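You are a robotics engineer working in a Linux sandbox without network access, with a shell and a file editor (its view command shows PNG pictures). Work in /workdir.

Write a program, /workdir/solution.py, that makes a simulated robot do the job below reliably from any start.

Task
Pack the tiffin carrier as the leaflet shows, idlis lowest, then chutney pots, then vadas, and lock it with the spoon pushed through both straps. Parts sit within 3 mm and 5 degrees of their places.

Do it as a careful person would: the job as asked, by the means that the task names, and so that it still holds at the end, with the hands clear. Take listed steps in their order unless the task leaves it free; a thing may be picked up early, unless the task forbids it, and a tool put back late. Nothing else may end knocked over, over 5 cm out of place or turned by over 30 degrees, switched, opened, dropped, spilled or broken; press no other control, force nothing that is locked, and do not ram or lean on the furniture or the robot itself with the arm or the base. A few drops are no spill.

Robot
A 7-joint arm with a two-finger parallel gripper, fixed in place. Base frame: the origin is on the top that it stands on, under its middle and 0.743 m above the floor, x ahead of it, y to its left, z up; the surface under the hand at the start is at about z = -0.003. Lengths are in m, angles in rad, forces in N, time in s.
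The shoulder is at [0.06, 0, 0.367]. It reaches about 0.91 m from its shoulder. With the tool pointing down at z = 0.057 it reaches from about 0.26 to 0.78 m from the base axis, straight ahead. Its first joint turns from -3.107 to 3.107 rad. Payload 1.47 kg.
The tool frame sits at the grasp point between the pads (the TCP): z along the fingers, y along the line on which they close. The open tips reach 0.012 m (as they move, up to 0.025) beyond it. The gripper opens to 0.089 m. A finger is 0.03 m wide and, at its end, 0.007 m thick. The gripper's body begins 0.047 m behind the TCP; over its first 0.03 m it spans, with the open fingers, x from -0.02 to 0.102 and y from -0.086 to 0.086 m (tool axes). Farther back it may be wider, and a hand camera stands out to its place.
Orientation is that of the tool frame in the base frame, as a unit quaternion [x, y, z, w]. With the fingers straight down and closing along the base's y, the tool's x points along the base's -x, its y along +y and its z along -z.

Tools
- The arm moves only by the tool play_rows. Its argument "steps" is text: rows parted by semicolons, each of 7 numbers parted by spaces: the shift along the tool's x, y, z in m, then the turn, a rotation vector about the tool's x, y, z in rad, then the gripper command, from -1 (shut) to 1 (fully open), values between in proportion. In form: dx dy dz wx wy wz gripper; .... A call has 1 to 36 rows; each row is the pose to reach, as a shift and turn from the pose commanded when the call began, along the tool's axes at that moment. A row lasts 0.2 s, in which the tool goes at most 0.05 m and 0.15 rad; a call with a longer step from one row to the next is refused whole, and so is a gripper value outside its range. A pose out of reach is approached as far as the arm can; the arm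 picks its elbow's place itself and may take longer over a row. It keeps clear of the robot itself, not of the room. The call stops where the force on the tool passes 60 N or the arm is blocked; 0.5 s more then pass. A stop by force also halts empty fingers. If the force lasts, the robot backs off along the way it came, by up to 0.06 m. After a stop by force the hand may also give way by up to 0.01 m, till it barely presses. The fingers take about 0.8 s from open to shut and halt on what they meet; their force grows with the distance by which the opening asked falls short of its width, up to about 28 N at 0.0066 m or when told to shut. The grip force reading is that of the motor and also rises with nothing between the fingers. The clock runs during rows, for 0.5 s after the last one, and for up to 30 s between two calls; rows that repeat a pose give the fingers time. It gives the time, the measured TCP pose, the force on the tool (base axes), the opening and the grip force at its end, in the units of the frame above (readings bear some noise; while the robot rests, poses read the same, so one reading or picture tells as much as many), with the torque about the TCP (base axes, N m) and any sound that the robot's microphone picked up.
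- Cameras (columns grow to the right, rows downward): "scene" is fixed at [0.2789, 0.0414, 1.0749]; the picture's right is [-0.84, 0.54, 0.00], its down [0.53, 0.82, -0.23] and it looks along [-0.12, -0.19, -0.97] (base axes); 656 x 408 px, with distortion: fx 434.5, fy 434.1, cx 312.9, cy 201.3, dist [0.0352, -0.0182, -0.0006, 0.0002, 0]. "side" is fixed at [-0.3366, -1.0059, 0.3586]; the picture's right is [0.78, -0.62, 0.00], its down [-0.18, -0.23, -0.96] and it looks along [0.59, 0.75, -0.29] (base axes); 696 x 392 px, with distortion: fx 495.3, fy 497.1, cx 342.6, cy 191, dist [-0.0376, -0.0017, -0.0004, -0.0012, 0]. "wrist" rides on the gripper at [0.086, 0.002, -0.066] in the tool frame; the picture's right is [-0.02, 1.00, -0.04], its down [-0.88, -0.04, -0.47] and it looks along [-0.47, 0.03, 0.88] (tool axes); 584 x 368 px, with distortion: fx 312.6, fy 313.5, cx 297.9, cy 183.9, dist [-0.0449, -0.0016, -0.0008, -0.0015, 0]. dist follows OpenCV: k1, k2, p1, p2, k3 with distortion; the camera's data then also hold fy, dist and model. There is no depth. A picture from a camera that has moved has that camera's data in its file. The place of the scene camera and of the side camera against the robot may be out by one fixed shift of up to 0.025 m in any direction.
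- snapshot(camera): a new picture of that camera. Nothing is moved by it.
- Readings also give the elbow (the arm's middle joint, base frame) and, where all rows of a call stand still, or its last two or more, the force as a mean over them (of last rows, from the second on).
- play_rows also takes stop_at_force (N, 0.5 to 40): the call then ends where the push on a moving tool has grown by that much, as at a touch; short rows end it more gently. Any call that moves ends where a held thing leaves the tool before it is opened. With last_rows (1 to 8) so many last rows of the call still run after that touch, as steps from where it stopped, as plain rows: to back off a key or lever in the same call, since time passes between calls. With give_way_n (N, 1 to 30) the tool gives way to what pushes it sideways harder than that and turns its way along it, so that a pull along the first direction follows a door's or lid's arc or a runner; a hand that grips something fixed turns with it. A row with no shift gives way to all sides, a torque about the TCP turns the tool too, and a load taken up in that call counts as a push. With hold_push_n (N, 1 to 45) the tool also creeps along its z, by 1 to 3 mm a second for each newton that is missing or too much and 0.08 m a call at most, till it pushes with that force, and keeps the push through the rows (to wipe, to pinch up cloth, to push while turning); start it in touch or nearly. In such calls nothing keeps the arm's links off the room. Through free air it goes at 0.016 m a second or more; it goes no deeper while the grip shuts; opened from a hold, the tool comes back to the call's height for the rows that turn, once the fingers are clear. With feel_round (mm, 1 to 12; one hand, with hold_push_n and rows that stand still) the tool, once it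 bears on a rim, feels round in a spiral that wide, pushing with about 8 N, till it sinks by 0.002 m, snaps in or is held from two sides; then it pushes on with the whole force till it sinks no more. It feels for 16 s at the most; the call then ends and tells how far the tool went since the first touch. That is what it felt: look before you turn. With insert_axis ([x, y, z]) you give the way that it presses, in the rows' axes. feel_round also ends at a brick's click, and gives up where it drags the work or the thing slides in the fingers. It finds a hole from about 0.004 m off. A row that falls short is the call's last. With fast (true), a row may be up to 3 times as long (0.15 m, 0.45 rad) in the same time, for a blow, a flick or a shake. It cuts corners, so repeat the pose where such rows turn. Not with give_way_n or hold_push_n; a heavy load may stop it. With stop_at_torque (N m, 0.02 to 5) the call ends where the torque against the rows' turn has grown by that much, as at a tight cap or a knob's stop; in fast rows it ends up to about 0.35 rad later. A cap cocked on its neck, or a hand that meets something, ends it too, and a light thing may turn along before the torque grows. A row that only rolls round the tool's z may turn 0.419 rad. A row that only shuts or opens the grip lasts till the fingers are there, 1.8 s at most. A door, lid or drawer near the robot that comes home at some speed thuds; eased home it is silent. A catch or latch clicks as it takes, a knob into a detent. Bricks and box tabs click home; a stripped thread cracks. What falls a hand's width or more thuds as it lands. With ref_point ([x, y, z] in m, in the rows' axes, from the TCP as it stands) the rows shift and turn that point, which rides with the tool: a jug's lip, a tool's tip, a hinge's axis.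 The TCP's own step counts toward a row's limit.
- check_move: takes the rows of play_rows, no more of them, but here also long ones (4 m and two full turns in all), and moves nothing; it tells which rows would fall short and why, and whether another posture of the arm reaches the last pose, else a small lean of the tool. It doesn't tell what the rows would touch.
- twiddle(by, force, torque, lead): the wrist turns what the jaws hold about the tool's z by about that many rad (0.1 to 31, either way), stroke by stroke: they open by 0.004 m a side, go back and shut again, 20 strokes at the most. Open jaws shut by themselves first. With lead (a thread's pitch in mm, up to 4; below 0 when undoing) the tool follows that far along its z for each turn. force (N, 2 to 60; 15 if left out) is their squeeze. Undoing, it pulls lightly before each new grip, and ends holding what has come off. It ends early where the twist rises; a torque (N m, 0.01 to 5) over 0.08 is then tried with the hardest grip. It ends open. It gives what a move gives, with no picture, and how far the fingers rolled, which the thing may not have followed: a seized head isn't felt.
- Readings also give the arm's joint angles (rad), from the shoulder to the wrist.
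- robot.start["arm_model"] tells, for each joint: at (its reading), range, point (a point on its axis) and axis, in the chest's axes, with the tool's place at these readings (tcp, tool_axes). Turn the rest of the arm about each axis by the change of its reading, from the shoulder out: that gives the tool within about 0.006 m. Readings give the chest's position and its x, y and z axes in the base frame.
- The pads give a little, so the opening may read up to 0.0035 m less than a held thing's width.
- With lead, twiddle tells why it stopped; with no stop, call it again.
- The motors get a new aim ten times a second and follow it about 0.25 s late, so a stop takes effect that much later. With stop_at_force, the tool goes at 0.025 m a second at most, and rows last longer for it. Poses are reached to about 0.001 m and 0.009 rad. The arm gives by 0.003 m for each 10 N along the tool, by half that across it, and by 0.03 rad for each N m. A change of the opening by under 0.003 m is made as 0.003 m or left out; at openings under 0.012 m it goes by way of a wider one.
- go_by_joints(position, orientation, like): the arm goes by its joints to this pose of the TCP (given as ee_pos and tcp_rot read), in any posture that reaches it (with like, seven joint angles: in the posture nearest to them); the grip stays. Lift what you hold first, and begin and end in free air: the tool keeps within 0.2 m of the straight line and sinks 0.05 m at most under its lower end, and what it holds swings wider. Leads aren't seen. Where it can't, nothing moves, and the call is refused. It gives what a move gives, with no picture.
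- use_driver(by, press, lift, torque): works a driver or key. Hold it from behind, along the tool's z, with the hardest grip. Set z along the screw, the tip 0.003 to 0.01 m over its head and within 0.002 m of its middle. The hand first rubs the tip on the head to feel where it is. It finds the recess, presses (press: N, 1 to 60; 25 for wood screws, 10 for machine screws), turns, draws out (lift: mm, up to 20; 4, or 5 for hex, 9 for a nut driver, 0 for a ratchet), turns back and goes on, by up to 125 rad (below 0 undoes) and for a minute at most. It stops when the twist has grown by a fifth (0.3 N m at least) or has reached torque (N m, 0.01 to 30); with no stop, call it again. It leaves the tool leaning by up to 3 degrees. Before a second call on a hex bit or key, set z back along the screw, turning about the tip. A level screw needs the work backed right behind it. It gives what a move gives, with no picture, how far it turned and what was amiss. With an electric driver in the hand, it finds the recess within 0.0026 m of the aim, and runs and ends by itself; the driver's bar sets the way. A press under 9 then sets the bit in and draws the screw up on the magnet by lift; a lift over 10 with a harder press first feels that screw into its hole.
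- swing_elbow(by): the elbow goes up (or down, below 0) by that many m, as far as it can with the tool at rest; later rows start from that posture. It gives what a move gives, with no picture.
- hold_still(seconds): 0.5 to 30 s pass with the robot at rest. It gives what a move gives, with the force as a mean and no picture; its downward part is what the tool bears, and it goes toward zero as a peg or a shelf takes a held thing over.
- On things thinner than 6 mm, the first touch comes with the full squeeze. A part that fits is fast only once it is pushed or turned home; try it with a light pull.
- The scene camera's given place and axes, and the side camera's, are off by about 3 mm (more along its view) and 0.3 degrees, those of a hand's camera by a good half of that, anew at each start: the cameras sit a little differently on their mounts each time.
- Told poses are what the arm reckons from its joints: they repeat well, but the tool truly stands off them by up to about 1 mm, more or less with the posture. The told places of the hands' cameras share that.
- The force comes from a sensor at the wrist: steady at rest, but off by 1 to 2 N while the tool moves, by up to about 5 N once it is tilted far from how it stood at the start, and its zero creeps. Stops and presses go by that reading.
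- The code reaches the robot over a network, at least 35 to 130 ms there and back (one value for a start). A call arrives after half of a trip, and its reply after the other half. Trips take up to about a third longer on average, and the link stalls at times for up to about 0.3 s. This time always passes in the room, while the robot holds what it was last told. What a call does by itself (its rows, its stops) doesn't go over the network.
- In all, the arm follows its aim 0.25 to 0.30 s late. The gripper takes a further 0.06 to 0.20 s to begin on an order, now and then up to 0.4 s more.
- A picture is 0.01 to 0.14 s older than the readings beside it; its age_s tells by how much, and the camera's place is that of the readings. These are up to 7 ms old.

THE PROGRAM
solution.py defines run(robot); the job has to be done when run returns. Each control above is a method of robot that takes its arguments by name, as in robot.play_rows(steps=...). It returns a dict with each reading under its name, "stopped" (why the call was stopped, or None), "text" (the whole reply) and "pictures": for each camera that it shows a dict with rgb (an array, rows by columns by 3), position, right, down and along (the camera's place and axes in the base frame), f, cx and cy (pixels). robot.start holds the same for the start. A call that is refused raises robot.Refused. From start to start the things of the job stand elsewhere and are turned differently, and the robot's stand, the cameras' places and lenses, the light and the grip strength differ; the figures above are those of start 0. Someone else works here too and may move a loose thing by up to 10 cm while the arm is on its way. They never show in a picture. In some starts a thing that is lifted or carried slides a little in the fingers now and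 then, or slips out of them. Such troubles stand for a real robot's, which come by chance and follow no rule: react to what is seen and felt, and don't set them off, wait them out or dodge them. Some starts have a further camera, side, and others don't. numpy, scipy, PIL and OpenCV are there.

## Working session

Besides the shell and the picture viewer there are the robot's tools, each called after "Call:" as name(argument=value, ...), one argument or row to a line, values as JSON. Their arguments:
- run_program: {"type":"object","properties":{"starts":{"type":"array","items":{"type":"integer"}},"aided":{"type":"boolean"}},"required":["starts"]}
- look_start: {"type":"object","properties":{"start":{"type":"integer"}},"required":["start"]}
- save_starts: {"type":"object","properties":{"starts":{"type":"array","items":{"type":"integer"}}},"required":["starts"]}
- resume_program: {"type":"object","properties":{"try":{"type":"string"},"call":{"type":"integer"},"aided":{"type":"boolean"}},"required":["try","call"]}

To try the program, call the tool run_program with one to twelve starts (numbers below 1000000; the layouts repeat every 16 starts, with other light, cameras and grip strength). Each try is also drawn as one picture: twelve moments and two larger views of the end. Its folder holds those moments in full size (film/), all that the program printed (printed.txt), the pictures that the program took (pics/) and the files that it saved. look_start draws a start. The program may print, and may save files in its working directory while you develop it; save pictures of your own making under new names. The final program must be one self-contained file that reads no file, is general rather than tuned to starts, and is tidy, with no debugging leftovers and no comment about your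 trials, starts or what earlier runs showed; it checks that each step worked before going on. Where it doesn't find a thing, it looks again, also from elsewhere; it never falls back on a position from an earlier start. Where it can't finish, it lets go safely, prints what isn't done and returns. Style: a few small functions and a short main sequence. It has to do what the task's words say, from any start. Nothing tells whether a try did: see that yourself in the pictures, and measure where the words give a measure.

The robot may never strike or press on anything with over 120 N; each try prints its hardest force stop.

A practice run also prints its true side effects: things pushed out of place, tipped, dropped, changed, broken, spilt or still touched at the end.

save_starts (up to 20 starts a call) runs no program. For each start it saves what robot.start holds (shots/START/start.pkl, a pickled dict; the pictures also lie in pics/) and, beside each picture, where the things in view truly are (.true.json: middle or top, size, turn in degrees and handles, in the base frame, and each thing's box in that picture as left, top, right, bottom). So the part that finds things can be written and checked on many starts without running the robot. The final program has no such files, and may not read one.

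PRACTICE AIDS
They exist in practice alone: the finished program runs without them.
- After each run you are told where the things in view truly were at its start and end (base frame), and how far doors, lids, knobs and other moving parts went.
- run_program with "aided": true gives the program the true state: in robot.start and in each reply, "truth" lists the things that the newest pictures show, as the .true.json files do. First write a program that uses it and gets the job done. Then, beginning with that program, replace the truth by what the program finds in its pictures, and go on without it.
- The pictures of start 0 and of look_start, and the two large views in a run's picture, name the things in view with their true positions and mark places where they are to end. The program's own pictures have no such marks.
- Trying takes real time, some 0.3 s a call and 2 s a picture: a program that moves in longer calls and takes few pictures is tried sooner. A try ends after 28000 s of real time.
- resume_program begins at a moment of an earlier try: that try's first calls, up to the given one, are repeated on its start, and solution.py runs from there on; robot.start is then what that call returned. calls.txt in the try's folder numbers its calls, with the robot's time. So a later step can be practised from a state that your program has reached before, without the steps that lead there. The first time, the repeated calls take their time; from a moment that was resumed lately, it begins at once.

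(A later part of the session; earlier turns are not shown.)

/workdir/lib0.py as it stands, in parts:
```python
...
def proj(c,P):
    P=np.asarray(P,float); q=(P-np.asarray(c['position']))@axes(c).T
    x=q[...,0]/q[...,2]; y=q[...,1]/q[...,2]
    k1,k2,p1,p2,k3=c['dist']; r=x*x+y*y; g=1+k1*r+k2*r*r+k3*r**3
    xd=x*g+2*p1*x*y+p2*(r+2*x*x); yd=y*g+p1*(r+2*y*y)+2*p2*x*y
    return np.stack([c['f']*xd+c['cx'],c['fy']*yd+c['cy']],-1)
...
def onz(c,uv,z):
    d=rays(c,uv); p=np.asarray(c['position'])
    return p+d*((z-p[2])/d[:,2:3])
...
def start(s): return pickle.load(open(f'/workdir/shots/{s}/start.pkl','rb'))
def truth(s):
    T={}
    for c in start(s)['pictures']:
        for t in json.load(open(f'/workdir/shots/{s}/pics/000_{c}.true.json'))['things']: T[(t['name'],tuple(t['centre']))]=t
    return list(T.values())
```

```bash
cd /workdir; python3 -c "
from lib0 import *
import os
for s in sorted(map(int,os.listdir('shots')),key=lambda s:(s%16,s)):
    try: T=truth(s)
    except Exception as e: continue
    d=start(s)
    f=[t for t in T if t['name']=='tiffin frame'][0]; h=[t for t in T if t['name']=='tiffin handle']
    print(s,len(T),''.join(c[1] for c in d['pictures']),d['ee_pos'],f['centre'],f['size'][2],f['yaw'],h and h[0]['centre'][:2],[t['name'] for t in T if 'spoon' in t['name'] or t['tilt']])
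"
```

```text
0 16 cri [0.061, -0.4178, 0.3331] [0.207, -0.243, 0.09] 0.187 92.0 [0.084, -0.494] []
16 16 cri [0.0734, -0.3874, 0.2852] [0.207, -0.243, 0.09] 0.187 92.0 [0.084, -0.494] []
32 16 cri [0.1373, -0.4029, 0.3162] [0.207, -0.243, 0.09] 0.187 92.0 [0.084, -0.494] []
1 16 cri [0.3054, -0.3226, 0.3561] [0.334, -0.259, 0.076] 0.165 -5.0 [0.053, -0.477] []
17 16 cri [0.2041, -0.4419, 0.2925] [0.334, -0.259, 0.076] 0.165 -5.0 [0.053, -0.477] []
2 16 cri [0.0536, -0.3567, 0.2686] [0.315, -0.267, 0.092] 0.185 104.0 [0.257, -0.654] []
18 16 cri [0.3782, -0.2976, 0.2731] [0.315, -0.267, 0.092] 0.185 104.0 [0.257, -0.653] []
3 16 cri [0.4449, 0.0233, 0.3412] [0.252, 0.01, 0.089] 0.189 -177.0 [0.0, -0.292] []
19 16 cri [0.4239, 0.0738, 0.3257] [0.252, 0.01, 0.089] 0.189 -177.0 [0.0, -0.292] []
4 16 cri [0.3309, -0.4032, 0.3412] [0.365, -0.23, 0.079] 0.173 37.0 [0.272, -0.5] []
20 16 cri [0.4386, -0.2962, 0.3459] [0.365, -0.23, 0.079] 0.173 37.0 [0.272, -0.5] []
37 16 cri [0.2373, -0.3874, 0.2568] [0.247, 0.013, 0.09] 0.187 -174.0 [0.2, -0.269] []
53 16 cri [0.3799, -0.2557, 0.3625] [0.245, 0.014, 0.09] 0.187 -175.0 [0.2, -0.269] []
69 16 cri [0.4576, -0.0707, 0.3372] [0.25, 0.013, 0.09] 0.187 -173.0 [0.2, -0.269] []
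6 16 cri [0.1629, -0.4207, 0.3136] [0.3, -0.345, 0.079] 0.169 -178.0 [-0.008, -0.66] []
22 16 cri [0.418, -0.1987, 0.3424] [0.3, -0.345, 0.079] 0.169 -178.0 [-0.008, -0.66] []
7 16 cri [0.1454, -0.4733, 0.2639] [0.495, -0.213, 0.08] 0.169 -164.0 [0.205, -0.177] []
23 16 cri [0.296, -0.2169, 0.3072] [0.495, -0.213, 0.08] 0.169 -164.0 [0.205, -0.177] []
8 16 cri [0.4569, -0.0755, 0.2715] [0.3, -0.216, 0.077] 0.164 77.0 [0.276, -0.467] []
24 16 cri [0.5262, 0.0111, 0.319] [0.3, -0.216, 0.077] 0.164 77.0 [0.276, -0.467] []
9 16 cri [0.0704, -0.4003, 0.2729] [0.343, -0.365, 0.081] 0.162 130.0 [0.13, -0.638] []
25 16 cri [0.3755, -0.3045, 0.292] [0.343, -0.365, 0.081] 0.162 130.0 [0.13, -0.638] []
10 16 cri [0.0136, -0.4425, 0.3478] [0.377, -0.276, 0.078] 0.167 -77.0 [0.18, -0.546] []
26 16 cri [0.0226, -0.398, 0.285] [0.377, -0.276, 0.078] 0.167 -77.0 [0.18, -0.546] []
11 16 cri [0.3721, -0.2363, 0.3026] [0.295, 0.092, 0.085] 0.176 140.0 [0.206, -0.208] []
27 16 cri [0.4228, 0.2769, 0.3084] [0.295, 0.092, 0.085] 0.176 140.0 [0.206, -0.208] []
12 16 cri [0.4174, 0.2644, 0.3302] [0.35, 0.298, 0.083] 0.17 174.0 [0.257, 0.574] []
28 16 cri [0.2306, 0.3689, 0.3456] [0.35, 0.298, 0.083] 0.17 174.0 [0.257, 0.574] []
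13 16 cri [0.4312, 0.3155, 0.3512] [0.408, -0.023, 0.077] 0.171 95.0 [0.735, 0.037] []
29 16 cri [0.3303, -0.2752, 0.3092] [0.408, -0.023, 0.077] 0.171 95.0 [0.735, 0.037] []
14 16 cri [0.454, 0.2812, 0.3043] [0.414, 0.197, 0.076] 0.167 -111.0 [0.244, -0.051] []
30 16 cri [0.3388, 0.3215, 0.2624] [0.414, 0.197, 0.076] 0.167 -111.0 [0.244, -0.051] []
15 16 cri [0.1732, -0.4097, 0.3152] [0.337, -0.283, 0.072] 0.163 -82.0 [0.342, -0.554] []
31 16 cri [0.3449, -0.1895, 0.2931] [0.337, -0.283, 0.072] 0.163 -82.0 [0.342, -0.554] []
```

```bash
cd /workdir; cat > head.py <<'EOF'
import numpy as np, pickle
from scipy.spatial.transform import Rotation as Rot
d=np.radians
def down(yaw=0., pitch=0., roll=0.):
    return Rot.from_euler('z',d(yaw))*Rot.from_euler('y',-d(pitch))*Rot.from_euler('x',d(roll))*Rot.from_quat([0,1,0,0])
class Arm:
    def __init__(s,robot):
        s.r=robot; s.last=robot.start; s.p=np.array(s.last['ee_pos']); s.R=Rot.from_quat(s.last['tcp_rot']); s.g=1; s.n=0
    def show(s,tag=''):
        o=s.last
        print(tag,'t',o['time_s'],'cmd',np.round(s.p,4),'err',np.round((o['ee_pos']-s.p)*1000,1),np.round(np.degrees((Rot.from_quat(o['tcp_rot'])*s.R.inv()).as_rotvec()),2),'F',o['force'],o['moment'],'gap',o['finger_gap'],o['finger_force'],o['stopped'],{k:v for k,v in o.items() if k not in('stopped', 'text', 'time_s', 'ee_pos', 'tcp_rot', 'force', 'moment', 'finger_gap', 'finger_force', 'joint angles', 'elbow', "joints allow a turn about the tool's z of", 'chest position', 'chest axes', 'truth', 'pictures')})
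    def rows(s,p,R,step,maxn=36):
        dd=s.R.inv().apply(np.array(p)-s.p); w=(s.R.inv()*R).as_rotvec()
        n=min(maxn,max(1,int(np.ceil(max(np.linalg.norm(dd)/step,np.linalg.norm(w)/0.14)))))
        return ';'.join(' '.join('%.5f'%v for v in [*(dd*i/n),*(w*i/n),s.g]) for i in range(1,n+1))
    def move(s,p,R=None,step=0.04,**kw):
        R=s.R if R is None else R
        s.last=s.r.play_rows(steps=s.rows(p,R,step),**kw); s.p=np.array(p,float); s.R=R
        s.show('move')
        if s.last['stopped']: s.p=np.array(s.last['ee_pos']); print(s.last['text'])
    def check(s,p,R):
        o=s.r.check_move(steps=s.rows(p,R,0.04)); print('check',p,{k:v for k,v in o.items() if k not in('truth','text')})
    def grip(s,gap,n=1):
        s.g=float(np.clip(gap/0.089*2-1,-1,1)); s.last=s.r.play_rows(steps=';'.join(['0 0 0 0 0 0 %.4f'%s.g]*n)); s.show('grip %.4f'%gap)
    def hold(s,t=0.5):
        s.last=s.r.hold_still(seconds=t); s.show('hold')
    def snap(s,cam='wrist',name=None):
        o=s.r.snapshot(camera=cam); c=dict(o['pictures'][cam]); c['ee']=s.last['ee_pos']; c['rot']=s.last['tcp_rot']; c['truth']=o.get('truth'); c['q']=s.last['joint angles']
        pickle.dump(c,open('s%02d.pkl'%s.n,'wb')); s.n+=1
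        return o
EOF
cat head.py > solution.py; cat >> solution.py <<'EOF'
def run(robot):
    a=Arm(robot)
    a.move([0.207,-0.243,0.30],down(0,0)); a.hold(); a.hold(); a.snap()
    a.move([0.25,-0.243,0.25],down(0,-28)); a.snap()
    a.move([0.207,-0.28,0.25],down(60,0)); a.snap()
    a.move([0.207,-0.30,0.22],down(92,15)); a.snap()
    a.move([0.207,-0.36,0.25],down(92,30));
    a.move([0.211,-0.36,0.23],down(92,55)); a.snap()
    a.move([0.10,-0.36,0.25],down(40,20)); 
    a.move([0.10,-0.33,0.09],down(40,25)); a.snap()
    a.move([0.10,-0.36,0.25],down(40,20)); 
    a.move([0.33,-0.22,0.27],down(80,0));
    a.move([0.33,-0.18,0.085],down(80,40)); a.snap()
    a.move([0.33,-0.18,0.27],down(80,0));
    a.move([0.359,-0.04,0.13],down(80,-28)); a.snap()
    a.move([0.37,0.0,0.12],down(80,0)); 
    a.move([0.38,0.06,0.10],down(80,10)); a.snap()
    a.move([0.359,-0.068,0.25],down(0,0)); a.snap()
    a.check([0.211,-0.036,0.03],down(0,0))
    a.check([0.211,-0.036,0.03],down(90,0))
    a.check([0.211,-0.036,0.03],down(170,0))
    a.check([0.211,-0.036,0.03],down(-170,0))
    a.check([0.17,-0.036,0.03],down(90,0))
    a.check([0.82,-0.1,0.03],down(0,0))
    a.check([0.82,-0.1,0.03],down(0,25))
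    a.move([0.40,0,0.5],down(0,60))
    a.move([0.36,0.0,0.8],down(0,120))
    a.snap('scene'); a.snap('side')
    a.check([0.28,0.05,0.82],down(90,90))
    a.move([0.28,0.05,0.82],down(90,90))
    a.snap('scene'); a.snap('side')
    a.grip(0.045); a.snap('scene'); a.snap()
    a.grip(0.0); a.snap('scene'); a.snap()
    a.grip(0.045)
    a.move(a.p,a.R*Rot.from_euler('z',d(90))); a.snap('scene'); a.snap('side')
    for g in (0.08,0.07,0.06,0.05,0.046,0.042,0.038,0.034,0.03,0.02,0.01,0.005,0.02,0.04,0.05): a.grip(g)
EOF
```

```text
(no output)
```

Call:
run_program(
  starts=[0],
  aided=true,
)

```text
start 0: the program ran to its end; ended at 64 s after 68 calls; force stops 0; side effects: none; picture: runs/004_start0/film.png
truly, at the start (base frame, m): tiffin frame middle [0.207, -0.243, 0.09], turned 92.0 degrees; tiffin tin middle [0.211, -0.036, 0.025], turned 81.0 degrees; tiffin tin middle [0.359, -0.068, 0.025], turned 123.0 degrees; tiffin tin middle [0.236, 0.112, 0.025], turned 77.0 degrees; tiffin lid middle [0.391, 0.086, 0.016], turned -177.0 degrees; idli middle [0.349, -0.362, 0.007], turned 166.0 degrees; idli middle [0.176, -0.411, 0.012], turned -160.0 degrees; idli middle [0.126, -0.527, 0.012], turned -76.0 degrees; idli middle [0.274, -0.607, 0.012], turned -150.0 degrees; chutney pot middle [0.299, -0.531, 0.017], turned -64.0 degrees; chutney pot middle [0.236, -0.675, 0.017], turned -174.0 degrees; chutney pot middle [0.17, -0.63, 0.017], turned -138.0 degrees; vada middle [0.242, -0.453, 0.012], turned 174.0 degrees; vada middle [0.215, -0.548, 0.012], turned 16.0 degrees; vada middle [0.104, -0.608, 0.012], turned 32.0 degrees; tiffin handle middle [0.084, -0.494, 0.027], turned 67.0 degrees
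truly, at the end (base frame, m): tiffin frame middle [0.207, -0.243, 0.09], turned 92.0 degrees; tiffin tin middle [0.211, -0.036, 0.025], turned 81.0 degrees; tiffin tin middle [0.359, -0.068, 0.025], turned 123.0 degrees; tiffin tin middle [0.236, 0.112, 0.025], turned 77.0 degrees; tiffin lid middle [0.391, 0.086, 0.016], turned -177.0 degrees; idli middle [0.349, -0.362, 0.007], turned 166.0 degrees; idli middle [0.176, -0.411, 0.012], turned -160.0 degrees; idli middle [0.126, -0.527, 0.012], turned -76.0 degrees; idli middle [0.274, -0.607, 0.012], turned -150.0 degrees; chutney pot middle [0.299, -0.531, 0.017], turned -64.0 degrees; chutney pot middle [0.236, -0.675, 0.017], turned -174.0 degrees; chutney pot middle [0.17, -0.63, 0.017], turned -138.0 degrees; vada middle [0.242, -0.453, 0.012], turned 174.0 degrees; vada middle [0.215, -0.548, 0.012], turned 16.0 degrees; vada middle [0.104, -0.608, 0.012], turned 32.0 degrees; tiffin handle middle [0.084, -0.494, 0.027], turned 67.0 degrees
rip 0.0700 t 50.5 cmd [0.28 0.05 0.82] err [ 0.5 -0.2  0.5] [ -0.08 -21.44   0.08] F [0.2, -0.2, 0.4] [-0.1, 0.0, 0.05] gap 0.0705 0.1 None {'mean force': [0.13, -0.23, 0.17]}
grip 0.0600 t 51.5 cmd [0.28 0.05 0.82] err [ 0.5 -0.2  0.4] [ -0.08 -21.44   0.08] F [-0.1, -0.1, 0.1] [-0.06, 0.0, 0.01] gap 0.0603 0.0 None {'mean force': [0.15, -0.21, 0.2]}
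grip 0.0500 t 52.5 cmd [0.28 0.05 0.82] err [ 0.5 -0.2  0.4] [ -0.08 -21.44   0.08] F [0.0, 0.0, 0.3] [-0.08, 0.0, 0.02] gap 0.0505 0.1 None {'mean force': [0.15, -0.22, 0.19]}
grip 0.0460 t 53.5 cmd [0.28 0.05 0.82] err [ 0.5 -0.2  0.4] [ -0.08 -21.44   0.08] F [-0.2, -0.1, 0.1] [-0.06, 0.0, -0.01] gap 0.0464 0.0 None {'mean force': [0.13, -0.22, 0.19]}
grip 0.0420 t 54.5 cmd [0.28 0.05 0.82] err [ 0.5 -0.2  0.3] [ -0.08 -21.44   0.08] F [0.3, -0.2, 0.5] [-0.11, 0.0, 0.07] gap 0.0423 0.1 None {'mean force': [0.13, -0.2, 0.21]}
grip 0.0380 t 55.5 cmd [0.28 0.05 0.82] err [ 0.5 -0.2  0.3] [ -0.08 -21.44   0.08] F [0.0, -0.2, 0.1] [-0.06, -0.01, 0.02] gap 0.0383 0.0 None {'mean force': [0.14, -0.23, 0.21]}
grip 0.0340 t 56.5 cmd [0.28 0.05 0.82] err [ 0.5 -0.2  0.2] [ -0.08 -21.44   0.08] F [0.1, -0.2, 0.3] [-0.08, -0.01, 0.04] gap 0.0345 0.0 None {'mean force': [0.14, -0.2, 0.2]}
grip 0.0300 t 57.5 cmd [0.28 0.05 0.82] err [ 0.5 -0.2  0.2] [ -0.08 -21.44   0.08] F [0.2, -0.2, 0.3] [-0.08, -0.01, 0.05] gap 0.0304 0.0 None {'mean force': [0.14, -0.24, 0.18]}
grip 0.0200 t 58.6 cmd [0.28 0.05 0.82] err [ 0.5 -0.2  0.1] [ -0.08 -21.44   0.08] F [0.1, -0.1, 0.1] [-0.06, 0.0, 0.04] gap 0.0203 0.1 None {'mean force': [0.14, -0.21, 0.21]}
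grip 0.0100 t 59.6 cmd [0.28 0.05 0.82] err [ 0.5 -0.2  0.1] [ -0.08 -21.44   0.08] F [0.0, -0.3, 0.0] [-0.03, -0.01, 0.03] gap 0.0104 0.1 None {'mean force': [0.14, -0.2, 0.21]}
grip 0.0050 t 60.6 cmd [0.28 0.05 0.82] err [ 0.5 -0.2  0.1] [ -0.08 -21.44   0.08] F [0.0, -0.1, 0.2] [-0.07, -0.01, 0.02] gap 0.0049 0.1 None {'mean force': [0.13, -0.22, 0.2]}
grip 0.0200 t 61.6 cmd [0.28 0.05 0.82] err [ 0.6 -0.2  0. ] [ -0.08 -21.52   0.  ] F [0.2, -0.3, 0.4] [-0.1, -0.01, 0.05] gap 0.0197 0.1 None {'mean force': [0.13, -0.23, 0.19]}
grip 0.0400 t 62.8 cmd [0.28 0.05 0.82] err [ 0.6 -0.2  0. ] [ -0.08 -21.52   0.  ] F [0.2, 0.0, 0.2] [-0.08, -0.01, 0.04] gap 0.0397 0.1 None {'mean force': [0.16, -0.23, 0.19]}
grip 0.0500 t 63.8 cmd [0.28 0.05 0.82] err [ 0.6 -0.3 -0.1] [ -0.08 -21.52   0.  ] F [0.2, -0.2, 0.2] [-0.07, -0.01, 0.05] gap 0.0496 0.0 None {'mean force': [0.15, -0.24, 0.19]}
```

```bash
cd /workdir; ls runs/004_start0; head -n -14 runs/004_start0/printed.txt | cut -c1-500; cat > pm.py <<'EOF'
import sys,cv2,numpy as np,pickle
out,cols,sc=sys.argv[1],int(sys.argv[2]),float(sys.argv[3])
ims=[]
for f in sys.argv[4:]:
    im=pickle.load(open(f,'rb'))['rgb'][...,::-1]
    if im.shape[1]==584: im=im[::-1,::-1]
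    if ims: im=cv2.resize(im,ims[0].shape[1::-1],interpolation=cv2.INTER_CUBIC)
    else: im=cv2.resize(im,None,fx=sc,fy=sc,interpolation=cv2.INTER_CUBIC if sc>1 else cv2.INTER_AREA)
    im=im.copy(); cv2.putText(im,'/'.join(f.split('/')[-2:]),(3,12),0,0.4,(0,255,255),1)
    ims.append(im)
while len(ims)%cols: ims.append(ims[0]*0)
cv2.imwrite(out,np.vstack([np.hstack(ims[i:i+cols]) for i in range(0,len(ims),cols)]))
EOF
python3 pm.py v/a.png 3 1.1 runs/004_start0/s0[0-8].pkl;python3 pm.py v/b.png 3 0.9 runs/004_start0/s1[0-9].pkl
```

```text
calls.txt
film
film.png
pics
printed.txt
s00.pkl
s01.pkl
s02.pkl
s03.pkl
s04.pkl
s05.pkl
s06.pkl
s07.pkl
s08.pkl
s09.pkl
s10.pkl
s11.pkl
s12.pkl
s13.pkl
s14.pkl
s15.pkl
s16.pkl
s17.pkl
s18.pkl
s19.pkl
solution.py
move t 1.9 cmd [ 0.207 -0.243  0.3  ] err [-0.1  0.4 -0.2] [-0.11  0.11  0.  ] F [0.1, -0.1, 0.2] [0.02, 0.01, -0.01] gap 0.0887 0.1 None {}
hold t 3.0 cmd [ 0.207 -0.243  0.3  ] err [-0.4  0.  -0.1] [-0.11  0.    0.  ] F [0.3, -0.4, 0.0] [0.06, 0.04, -0.02] gap 0.0887 0.2 None {'mean force': [0.19, -0.03, 0.01]}
hold t 4.1 cmd [ 0.207 -0.243  0.3  ] err [-0.4  0.  -0.1] [-0.11  0.    0.  ] F [0.1, 0.0, 0.0] [0.0, 0.01, -0.01] gap 0.0887 0.1 None {'mean force': [0.21, -0.05, 0.01]}
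move t 5.7 cmd [ 0.25  -0.243  0.25 ] err [-0.2  0.1  0.2] [ 0.   -0.09  0.  ] F [0.0, 0.1, -0.1] [-0.02, 0.0, 0.01] gap 0.0887 0.1 None {}
move t 8.1 cmd [ 0.207 -0.28   0.25 ] err [ 0.2 -0.4  0.7] [ 0.21 -0.14  0.  ] F [0.2, -0.1, 0.0] [0.01, 0.04, -0.01] gap 0.0887 0.2 None {}
move t 9.8 cmd [ 0.207 -0.3    0.22 ] err [ 0.  -0.1  0. ] [0.12 0.2  0.23] F [0.1, 0.0, 0.0] [-0.02, 0.03, 0.0] gap 0.0887 0.1 None {}
move t 10.9 cmd [ 0.207 -0.36   0.25 ] err [-0.1  0.5  0.3] [ 0.18 -0.01 -0.07] F [0.5, 0.2, 0.1] [-0.04, 0.05, 0.04] gap 0.0887 0.1 None {}
move t 12.3 cmd [ 0.211 -0.36   0.23 ] err [-0.5  0.4 -0.3] [ 0.2  -0.21 -0.01] F [0.3, 0.0, 0.0] [-0.03, 0.01, 0.06] gap 0.0887 0.1 None {}
move t 14.6 cmd [ 0.1  -0.36  0.25] err [0.  0.  0.5] [ 0.09  0.07 -0.2 ] F [0.2, 0.0, 0.2] [0.0, 0.05, -0.01] gap 0.0887 0.2 None {}
move t 16.2 cmd [ 0.1  -0.33  0.09] err [ 0.1  1.1 -0.1] [ 0.2  -0.25  0.03] F [0.0, 0.1, 0.1] [-0.03, 0.04, -0.02] gap 0.0887 0.0 None {}
move t 17.9 cmd [ 0.1  -0.36  0.25] err [-0.3  0.3  0.2] [ 0.02 -0.08 -0.23] F [0.3, 0.0, 0.1] [-0.02, 0.05, 0.0] gap 0.0887 0.0 None {}
move t 20.6 cmd [ 0.33 -0.22  0.27] err [-0.5  0.1  0. ] [ 0.15 -0.18  0.02] F [0.2, 0.1, 0.0] [-0.01, 0.03, -0.01] gap 0.0887 0.2 None {}
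move t 22.3 cmd [ 0.33  -0.18   0.085] err [-0.6  0.2  0.6] [0.09 0.09 0.02] F [0.4, 0.4, 0.2] [-0.07, 0.05, 0.05] gap 0.0887 0.1 None {}
move t 24.0 cmd [ 0.33 -0.18  0.27] err [-0.9  0.1 -0.3] [-0.16  0.01 -0.14] F [0.8, -0.1, -0.4] [0.01, 0.1, -0.02] gap 0.0887 0.0 None {}
move t 25.8 cmd [ 0.359 -0.04   0.13 ] err [-1.2 -0.9  0.7] [-0.34  0.15  0.1 ] F [0.3, 0.0, 0.3] [0.04, 0.05, -0.03] gap 0.0887 0.0 None {}
move t 28.0 cmd [0.37 0.   0.12] err [-0.1  0.3  1. ] [ 0.07 -0.09  0.18] F [0.2, -0.1, -0.2] [0.01, 0.03, -0.02] gap 0.0887 0.1 None {}
move t 29.0 cmd [0.38 0.06 0.1 ] err [-0.6  0.3  0.8] [ 0.03  0.14 -0.01] F [-0.1, -0.5, 0.1] [0.05, -0.01, 0.0] gap 0.0887 0.0 None {}
move t 31.9 cmd [ 0.359 -0.068  0.25 ] err [-0.4 -0.3  0.7] [0.23 0.   0.11] F [0.2, 0.0, -0.3] [0.0, 0.04, -0.01] gap 0.0887 0.1 None {}
check [0.211, -0.036, 0.03] {'stopped': None, 'would fall short': 'row 5, 6, 7 (row 5: joint 4, 7 at its end (1 is at the shoulder); short by 0.011 m and 0.0 rad; no clear posture reaches the last pose from here; it does with the tool turned by [0.0, 0.524, 0.0] rad about the base axes)', 'pictures': {}}
check [0.211, -0.036, 0.03] {'stopped': None, 'would fall short': "row 12 (row 12: the arm would meet the robot's body; short by 0.024 m and 0.14 rad; no clear posture reaches the last pose from here; it does with the tool turned by [0.0, 0.262, 0.0] rad about the base axes)", 'pictures': {}}
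check [0.211, -0.036, 0.03] {'stopped': None, 'every row is in reach': '', 'pictures': {}}
check [0.211, -0.036, 0.03] {'stopped': None, 'would fall short': "row 8, 9, 10, 11, 12, 13, 14, 15, 16, 17, 18, 19, 20, 21, 22 (row 8: the arm would meet the robot's body; short by 0.014 m and 0.157 rad; another posture of the arm reaches the last pose)", 'pictures': {}}
check [0.17, -0.036, 0.03] {'stopped': None, 'would fall short': "row 9, 10, 11, 12 (row 9: the arm would meet the robot's body; short by 0.005 m and 0.017 rad; no clear posture reaches the last pose from here)", 'pictures': {}}
check [0.82, -0.1, 0.03] {'stopped': None, 'would fall short': 'row 12, 13 (row 12: joint 1 at its end (1 is at the shoulder); short by 0.014 m and 0.0 rad; no clear posture reaches the last pose from here; it does with the tool turned by [0.0, -0.524, 0.0] rad about the base axes)', 'pictures': {}}
check [0.82, -0.1, 0.03] {'stopped': None, 'every row is in reach': '', 'pictures': {}}
move t 35.0 cmd [0.4 0.  0.5] err [-0.6 -0.   1.4] [ 0. -0.  0.] F [0.1, -0.3, 0.0] [0.04, 0.02, 0.02] gap 0.0887 0.1 None {}
move t 37.2 cmd [0.36 0.   0.8 ] err [ 0.3 -1.1  1.3] [ 0.1   0.   -0.06] F [0.3, -0.2, 0.4] [-0.02, 0.08, 0.01] gap 0.0887 0.0 None {}
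check [0.28, 0.05, 0.82] {'stopped': None, 'every row is in reach': '', 'pictures': {}}
move t 40.9 cmd [0.28 0.05 0.82] err [ 0.1 -0.4  0.2] [-0.06 -0.06  0.06] F [0.1, 0.3, 0.3] [-0.08, 0.0, 0.04] gap 0.0887 0.0 None {}
grip 0.0450 t 42.4 cmd [0.28 0.05 0.82] err [ 0.1 -0.7  0.6] [ 0. -0.  0.] F [0.2, -0.1, 0.5] [-0.1, 0.0, 0.04] gap 0.0452 0.1 None {'mean force': [0.25, -0.01, 0.33]}
grip 0.0000 t 44.0 cmd [0.28 0.05 0.82] err [ 0.1 -0.7  0.5] [ 0. -0.  0.] F [0.3, 0.0, 0.5] [-0.1, 0.0, 0.05] gap 0.0 23.0 None {'mean force': [0.23, -0.03, 0.36]}
grip 0.0450 t 45.5 cmd [0.28 0.05 0.82] err [ 0.1 -0.7  0.4] [-0.11 -0.11  0.  ] F [0.5, 0.0, 0.3] [-0.08, 0.01, 0.09] gap 0.0452 0.1 None {'mean force': [0.21, -0.05, 0.36]}
move t 48.2 cmd [0.28 0.05 0.82] err [ 0.4 -0.2  0.6] [ -0.08 -21.44   0.08] F [0.1, -0.4, 0.1] [-0.06, 0.0, 0.04] gap 0.0452 0.0 None {'out of reach, approached as far as the arm can': 'row 10 (row 10: joint 7 at its end (1 is at the shoulder); short by 0.0 m and 0.122 rad)'}
grip 0.0800 t 49.5 cmd [0.28 0.05 0.82] err [ 0.5 -0.2  0.5] [ -0.08 -21.44   0.08] F [0.3, -0.2, 0.3] [-0.07, 0.0, 0.06] gap 0.0803 0.1 None {'mean force': [0.15, -0.24, 0.18]}
```

View /workdir/v/a.png

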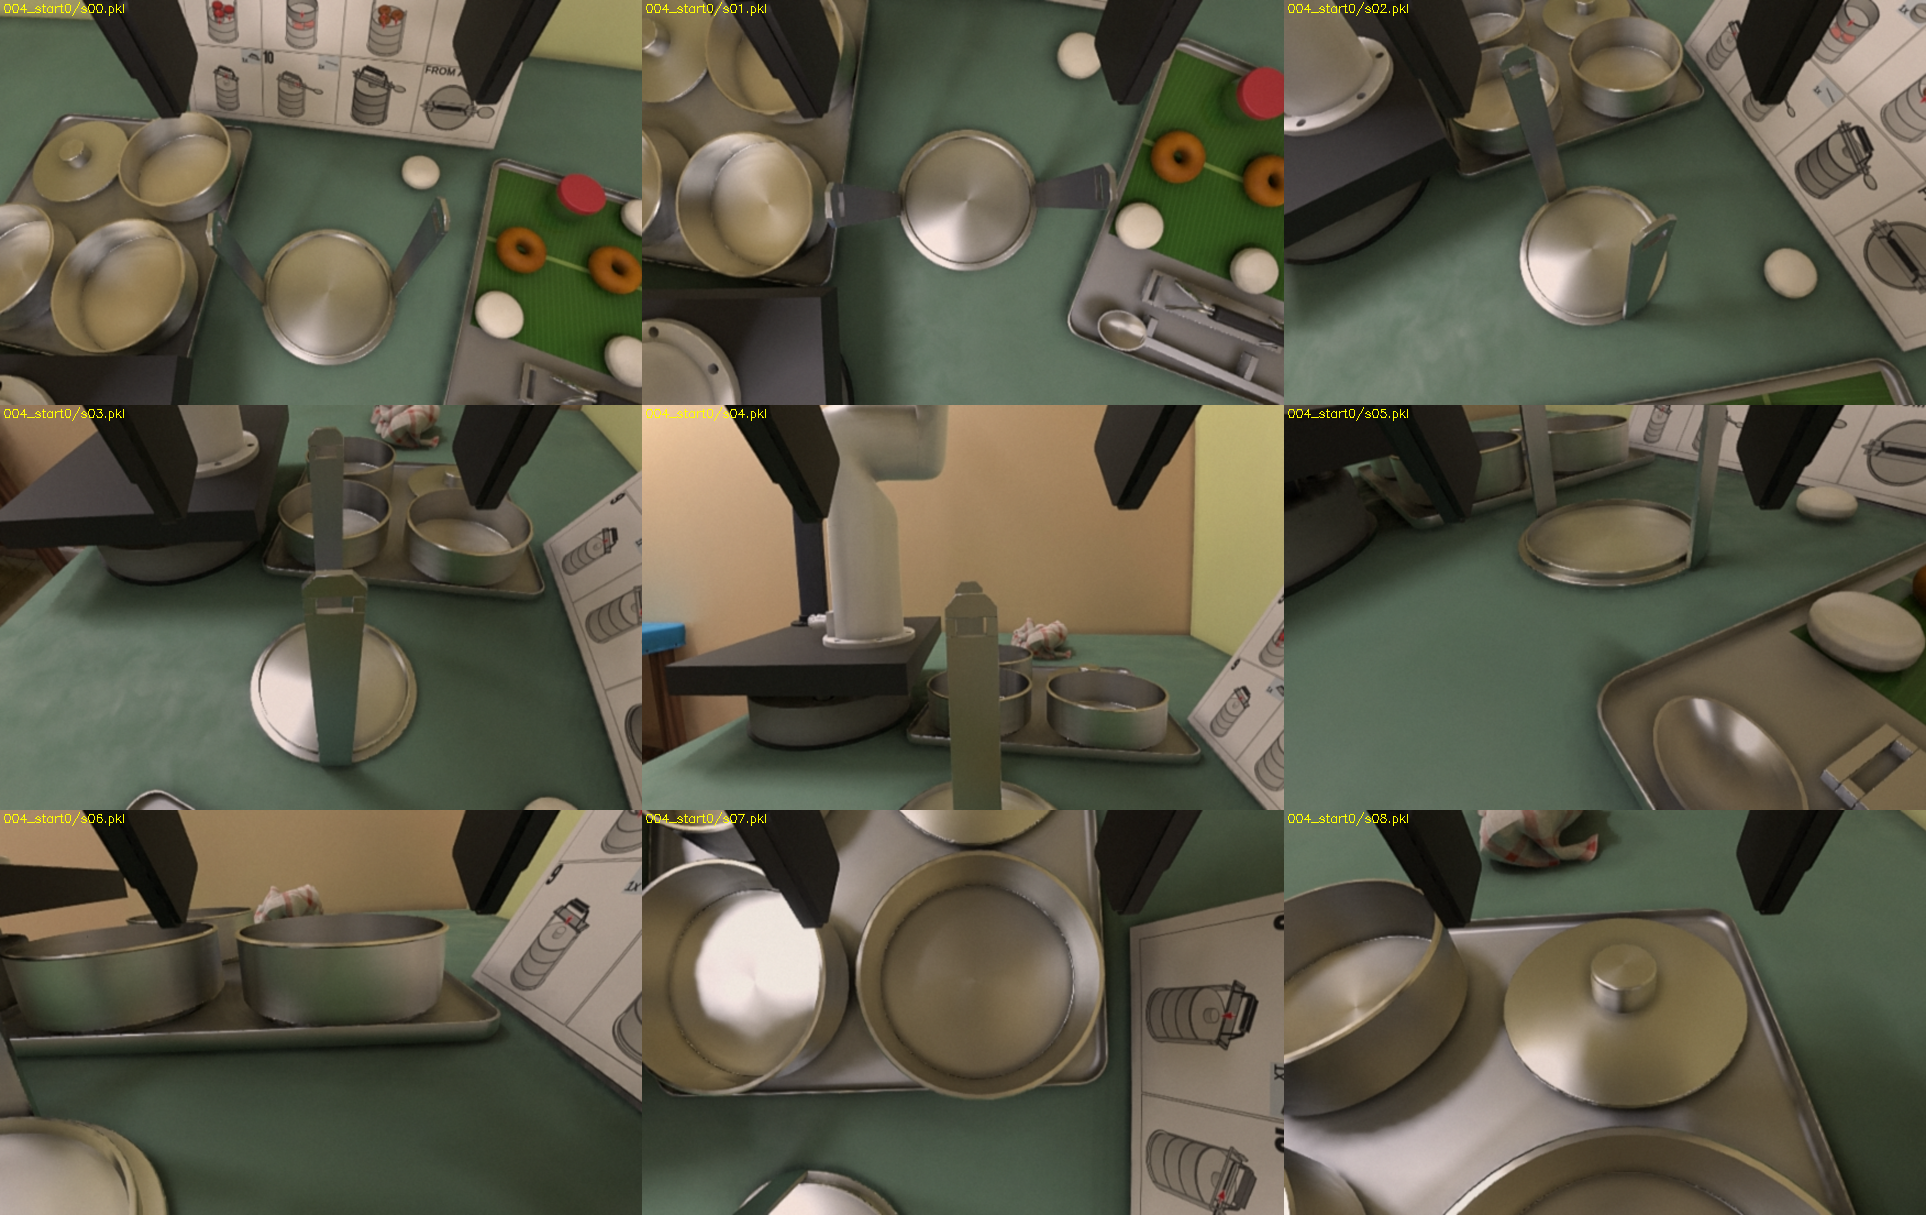

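View /workdir/v/b.png

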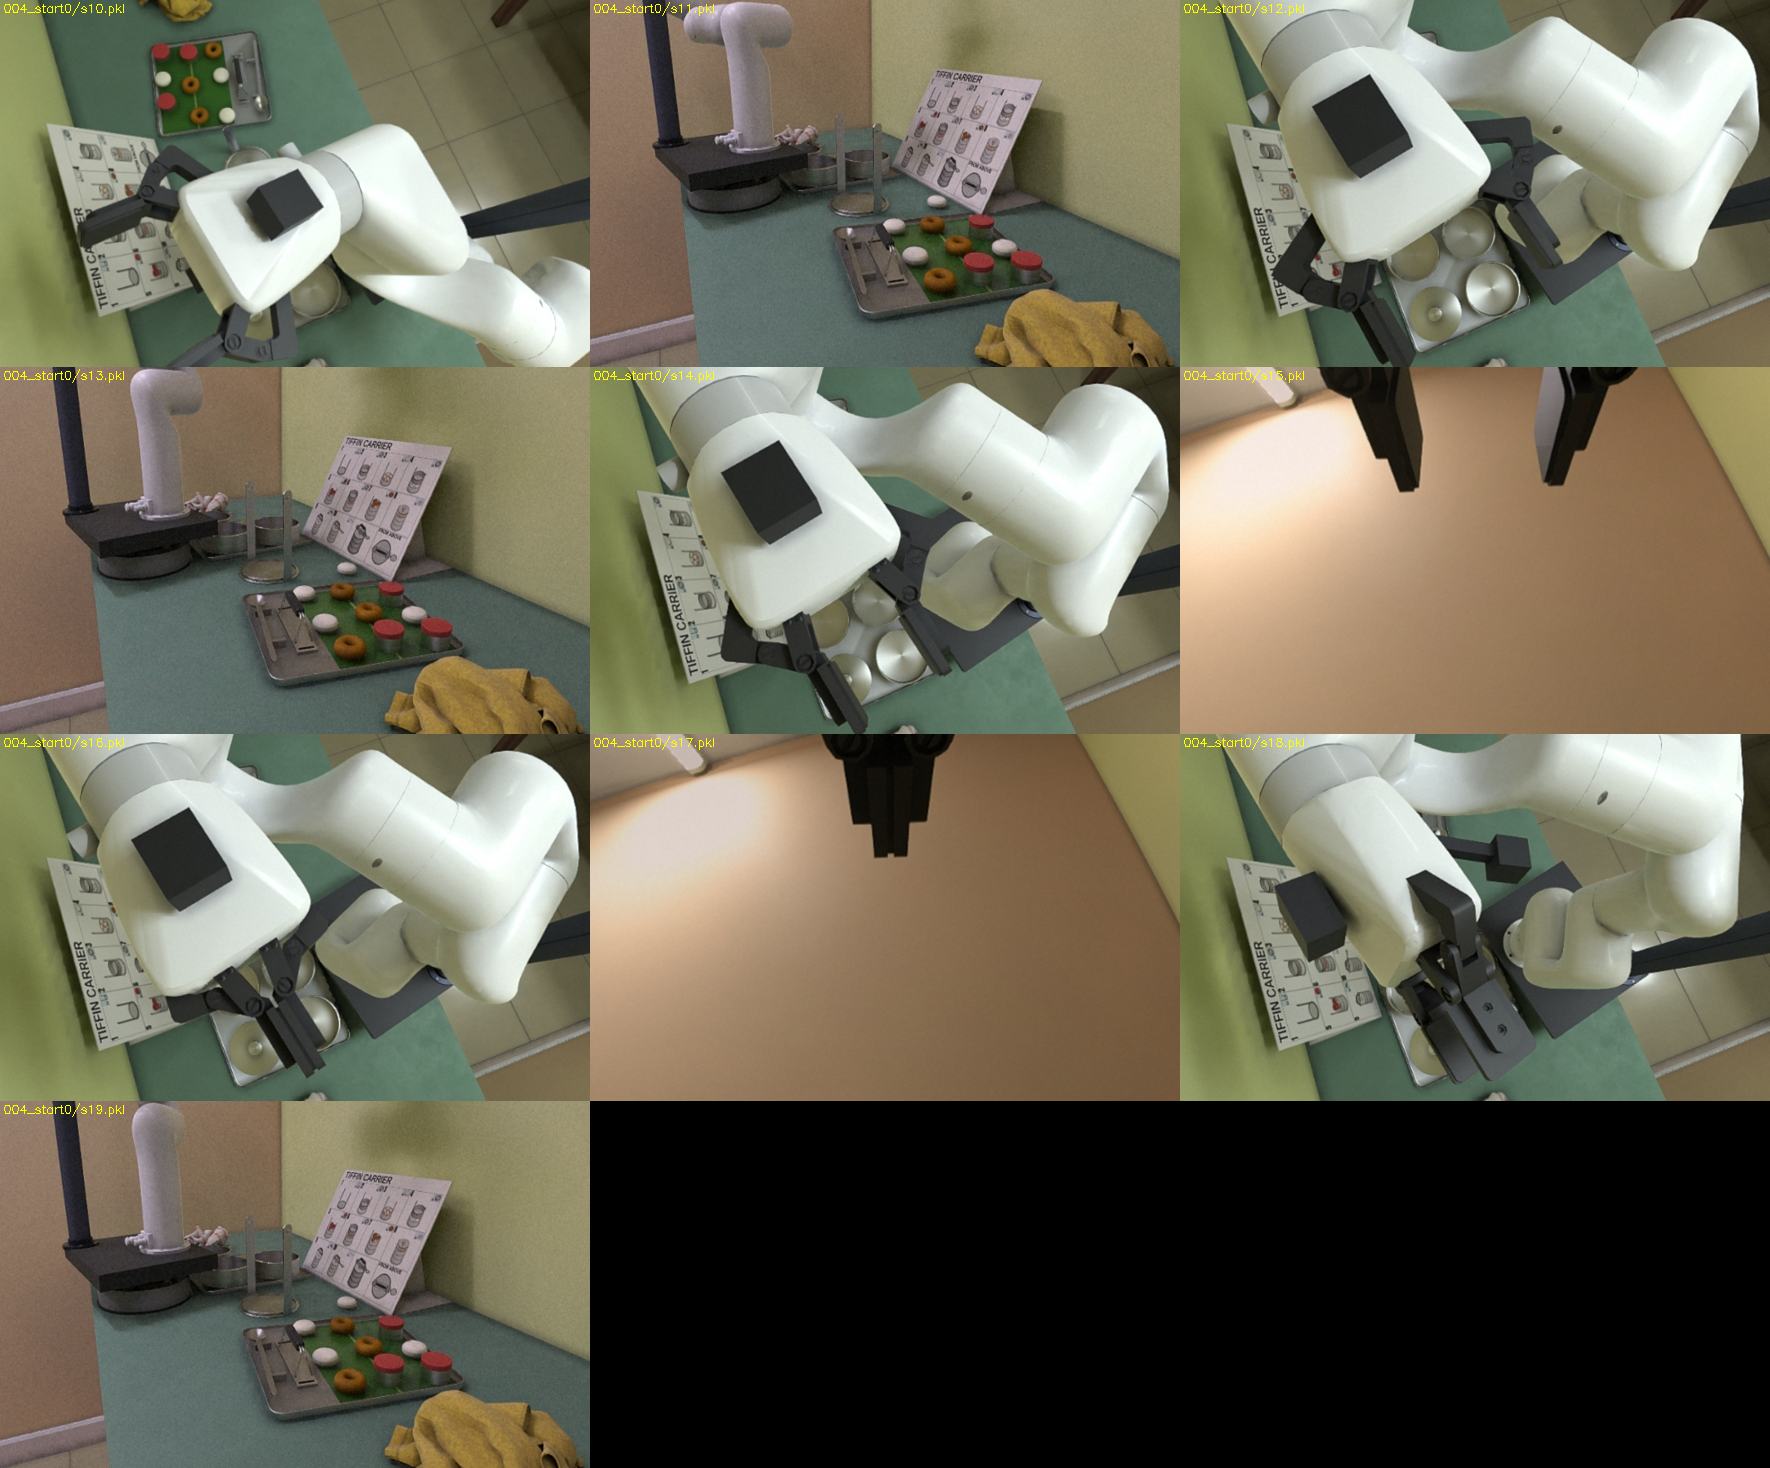

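```bash
cd /workdir; cat >> lib0.py <<'EOF'
def L(f): return pickle.load(open(f,'rb'))
def ortho(c,o,u,v,ur,vr,res,grid=0.01,gamma=1.0):
    o,u,v=[np.asarray(a,float) for a in (o,u,v)]
    U=np.arange(ur[0],ur[1],res); V=np.arange(vr[0],vr[1],res)
    P=o+U[None,:,None]*u+V[:,None,None]*v
    m=proj(c,P).astype(np.float32)
    im=cv2.remap(c['rgb'][...,::-1],m[...,0],m[...,1],cv2.INTER_CUBIC)
    if gamma!=1: im=((im/255.)**gamma*255).astype(np.uint8)
    if grid:
        ov=im.copy()
        for a in np.arange(np.ceil(ur[0]/grid),ur[1]/grid):
            x=int(round((a*grid-ur[0])/res)); cv2.line(ov,(x,0),(x,len(V)),(0,255,255),1)
        for a in np.arange(np.ceil(vr[0]/grid),vr[1]/grid):
            y=int(round((a*grid-vr[0])/res)); cv2.line(ov,(0,y),(len(U),y),(0,255,255),1)
        im=cv2.addWeighted(im,0.8,ov,0.2,0)
        for a in np.arange(np.ceil(ur[0]/grid),ur[1]/grid):
            x=int(round((a*grid-ur[0])/res)); cv2.putText(im,'%d'%round(a*grid*1000),(x-8,10),0,0.33,(255,0,255),1)
        for a in np.arange(np.ceil(vr[0]/grid),vr[1]/grid):
            y=int(round((a*grid-vr[0])/res)); cv2.putText(im,'%d'%round(a*grid*1000),(0,y+4),0,0.33,(255,0,255),1)
    return im
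def hcat(ims):
    h=max(i.shape[0] for i in ims); return np.hstack([np.pad(i,((0,h-i.shape[0]),(0,2),(0,0))) for i in ims])
def vcat(ims):
    w=max(i.shape[1] for i in ims); return np.vstack([np.pad(i,((0,2),(0,w-i.shape[1]),(0,0))) for i in ims])
def tile(ims,n): return vcat([hcat(ims[i:i+n]) for i in range(0,len(ims),n)])
EOF
python3 -c "
from lib0 import *
for s in [0,1,2,3,16,32,7]:
  for cam in ['scene','side','wrist']:
    c=start(s)['pictures'][cam]; e=[]
    for t in json.load(open(f'shots/{s}/pics/000_{cam}.true.json'))['things']:
        if t['name']=='idli':
            b=t['box']; e.append(onz(c,[(b[0]+b[2])/2,(b[1]+b[3])/2],t['centre'][2])[0]-t['centre'])
    if e: print(s,cam,np.round(np.mean(e,0)*1000,1))
ims=[]
for n in (12,14,16):
    c=L(f'runs/004_start0/s{n}.pkl'); R=Rot.from_quat(c['rot']).as_matrix()
    ims.append(ortho(c,c['ee']-0.008*R[:,0],R[:,1],R[:,2],(-0.1,0.1),(-0.2,0.04),0.00033,gamma=0.6))
cv2.imwrite('v/a.png',hcat(ims))
cv2.imwrite('v/b.png',hcat([cv2.resize(((L(f'runs/004_start0/s{n}.pkl')['rgb'][:400,:400,::-1]/255.)**.6*255).astype(np.uint8),None,fx=2,fy=2) for n in (14,18)]))
"
```

```text
0 scene [-5.1 -8.2 -0. ]
0 side [30.  36.5  0. ]
0 wrist [2.3 0.6 0. ]
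1 scene [-2.   4.5  0. ]
1 side [21.9 51.7  0. ]
1 wrist [-2.3  2.5  0. ]
2 scene [11.6 -7.6 -0. ]
2 side [52.8 35.8  0. ]
2 wrist [2.  0.7 0. ]
3 scene [16.5 -9.3 -0. ]
3 side [21.1 33.5 -0. ]Traceback (most recent call last):
  File "<string>", line 8, in <module>
    b=t['box']; e.append(onz(c,[(b[0]+b[2])/2,(b[1]+b[3])/2],t['centre'][2])[0]-t['centre'])
      ~^^^^^^^
KeyError: 'box'
```

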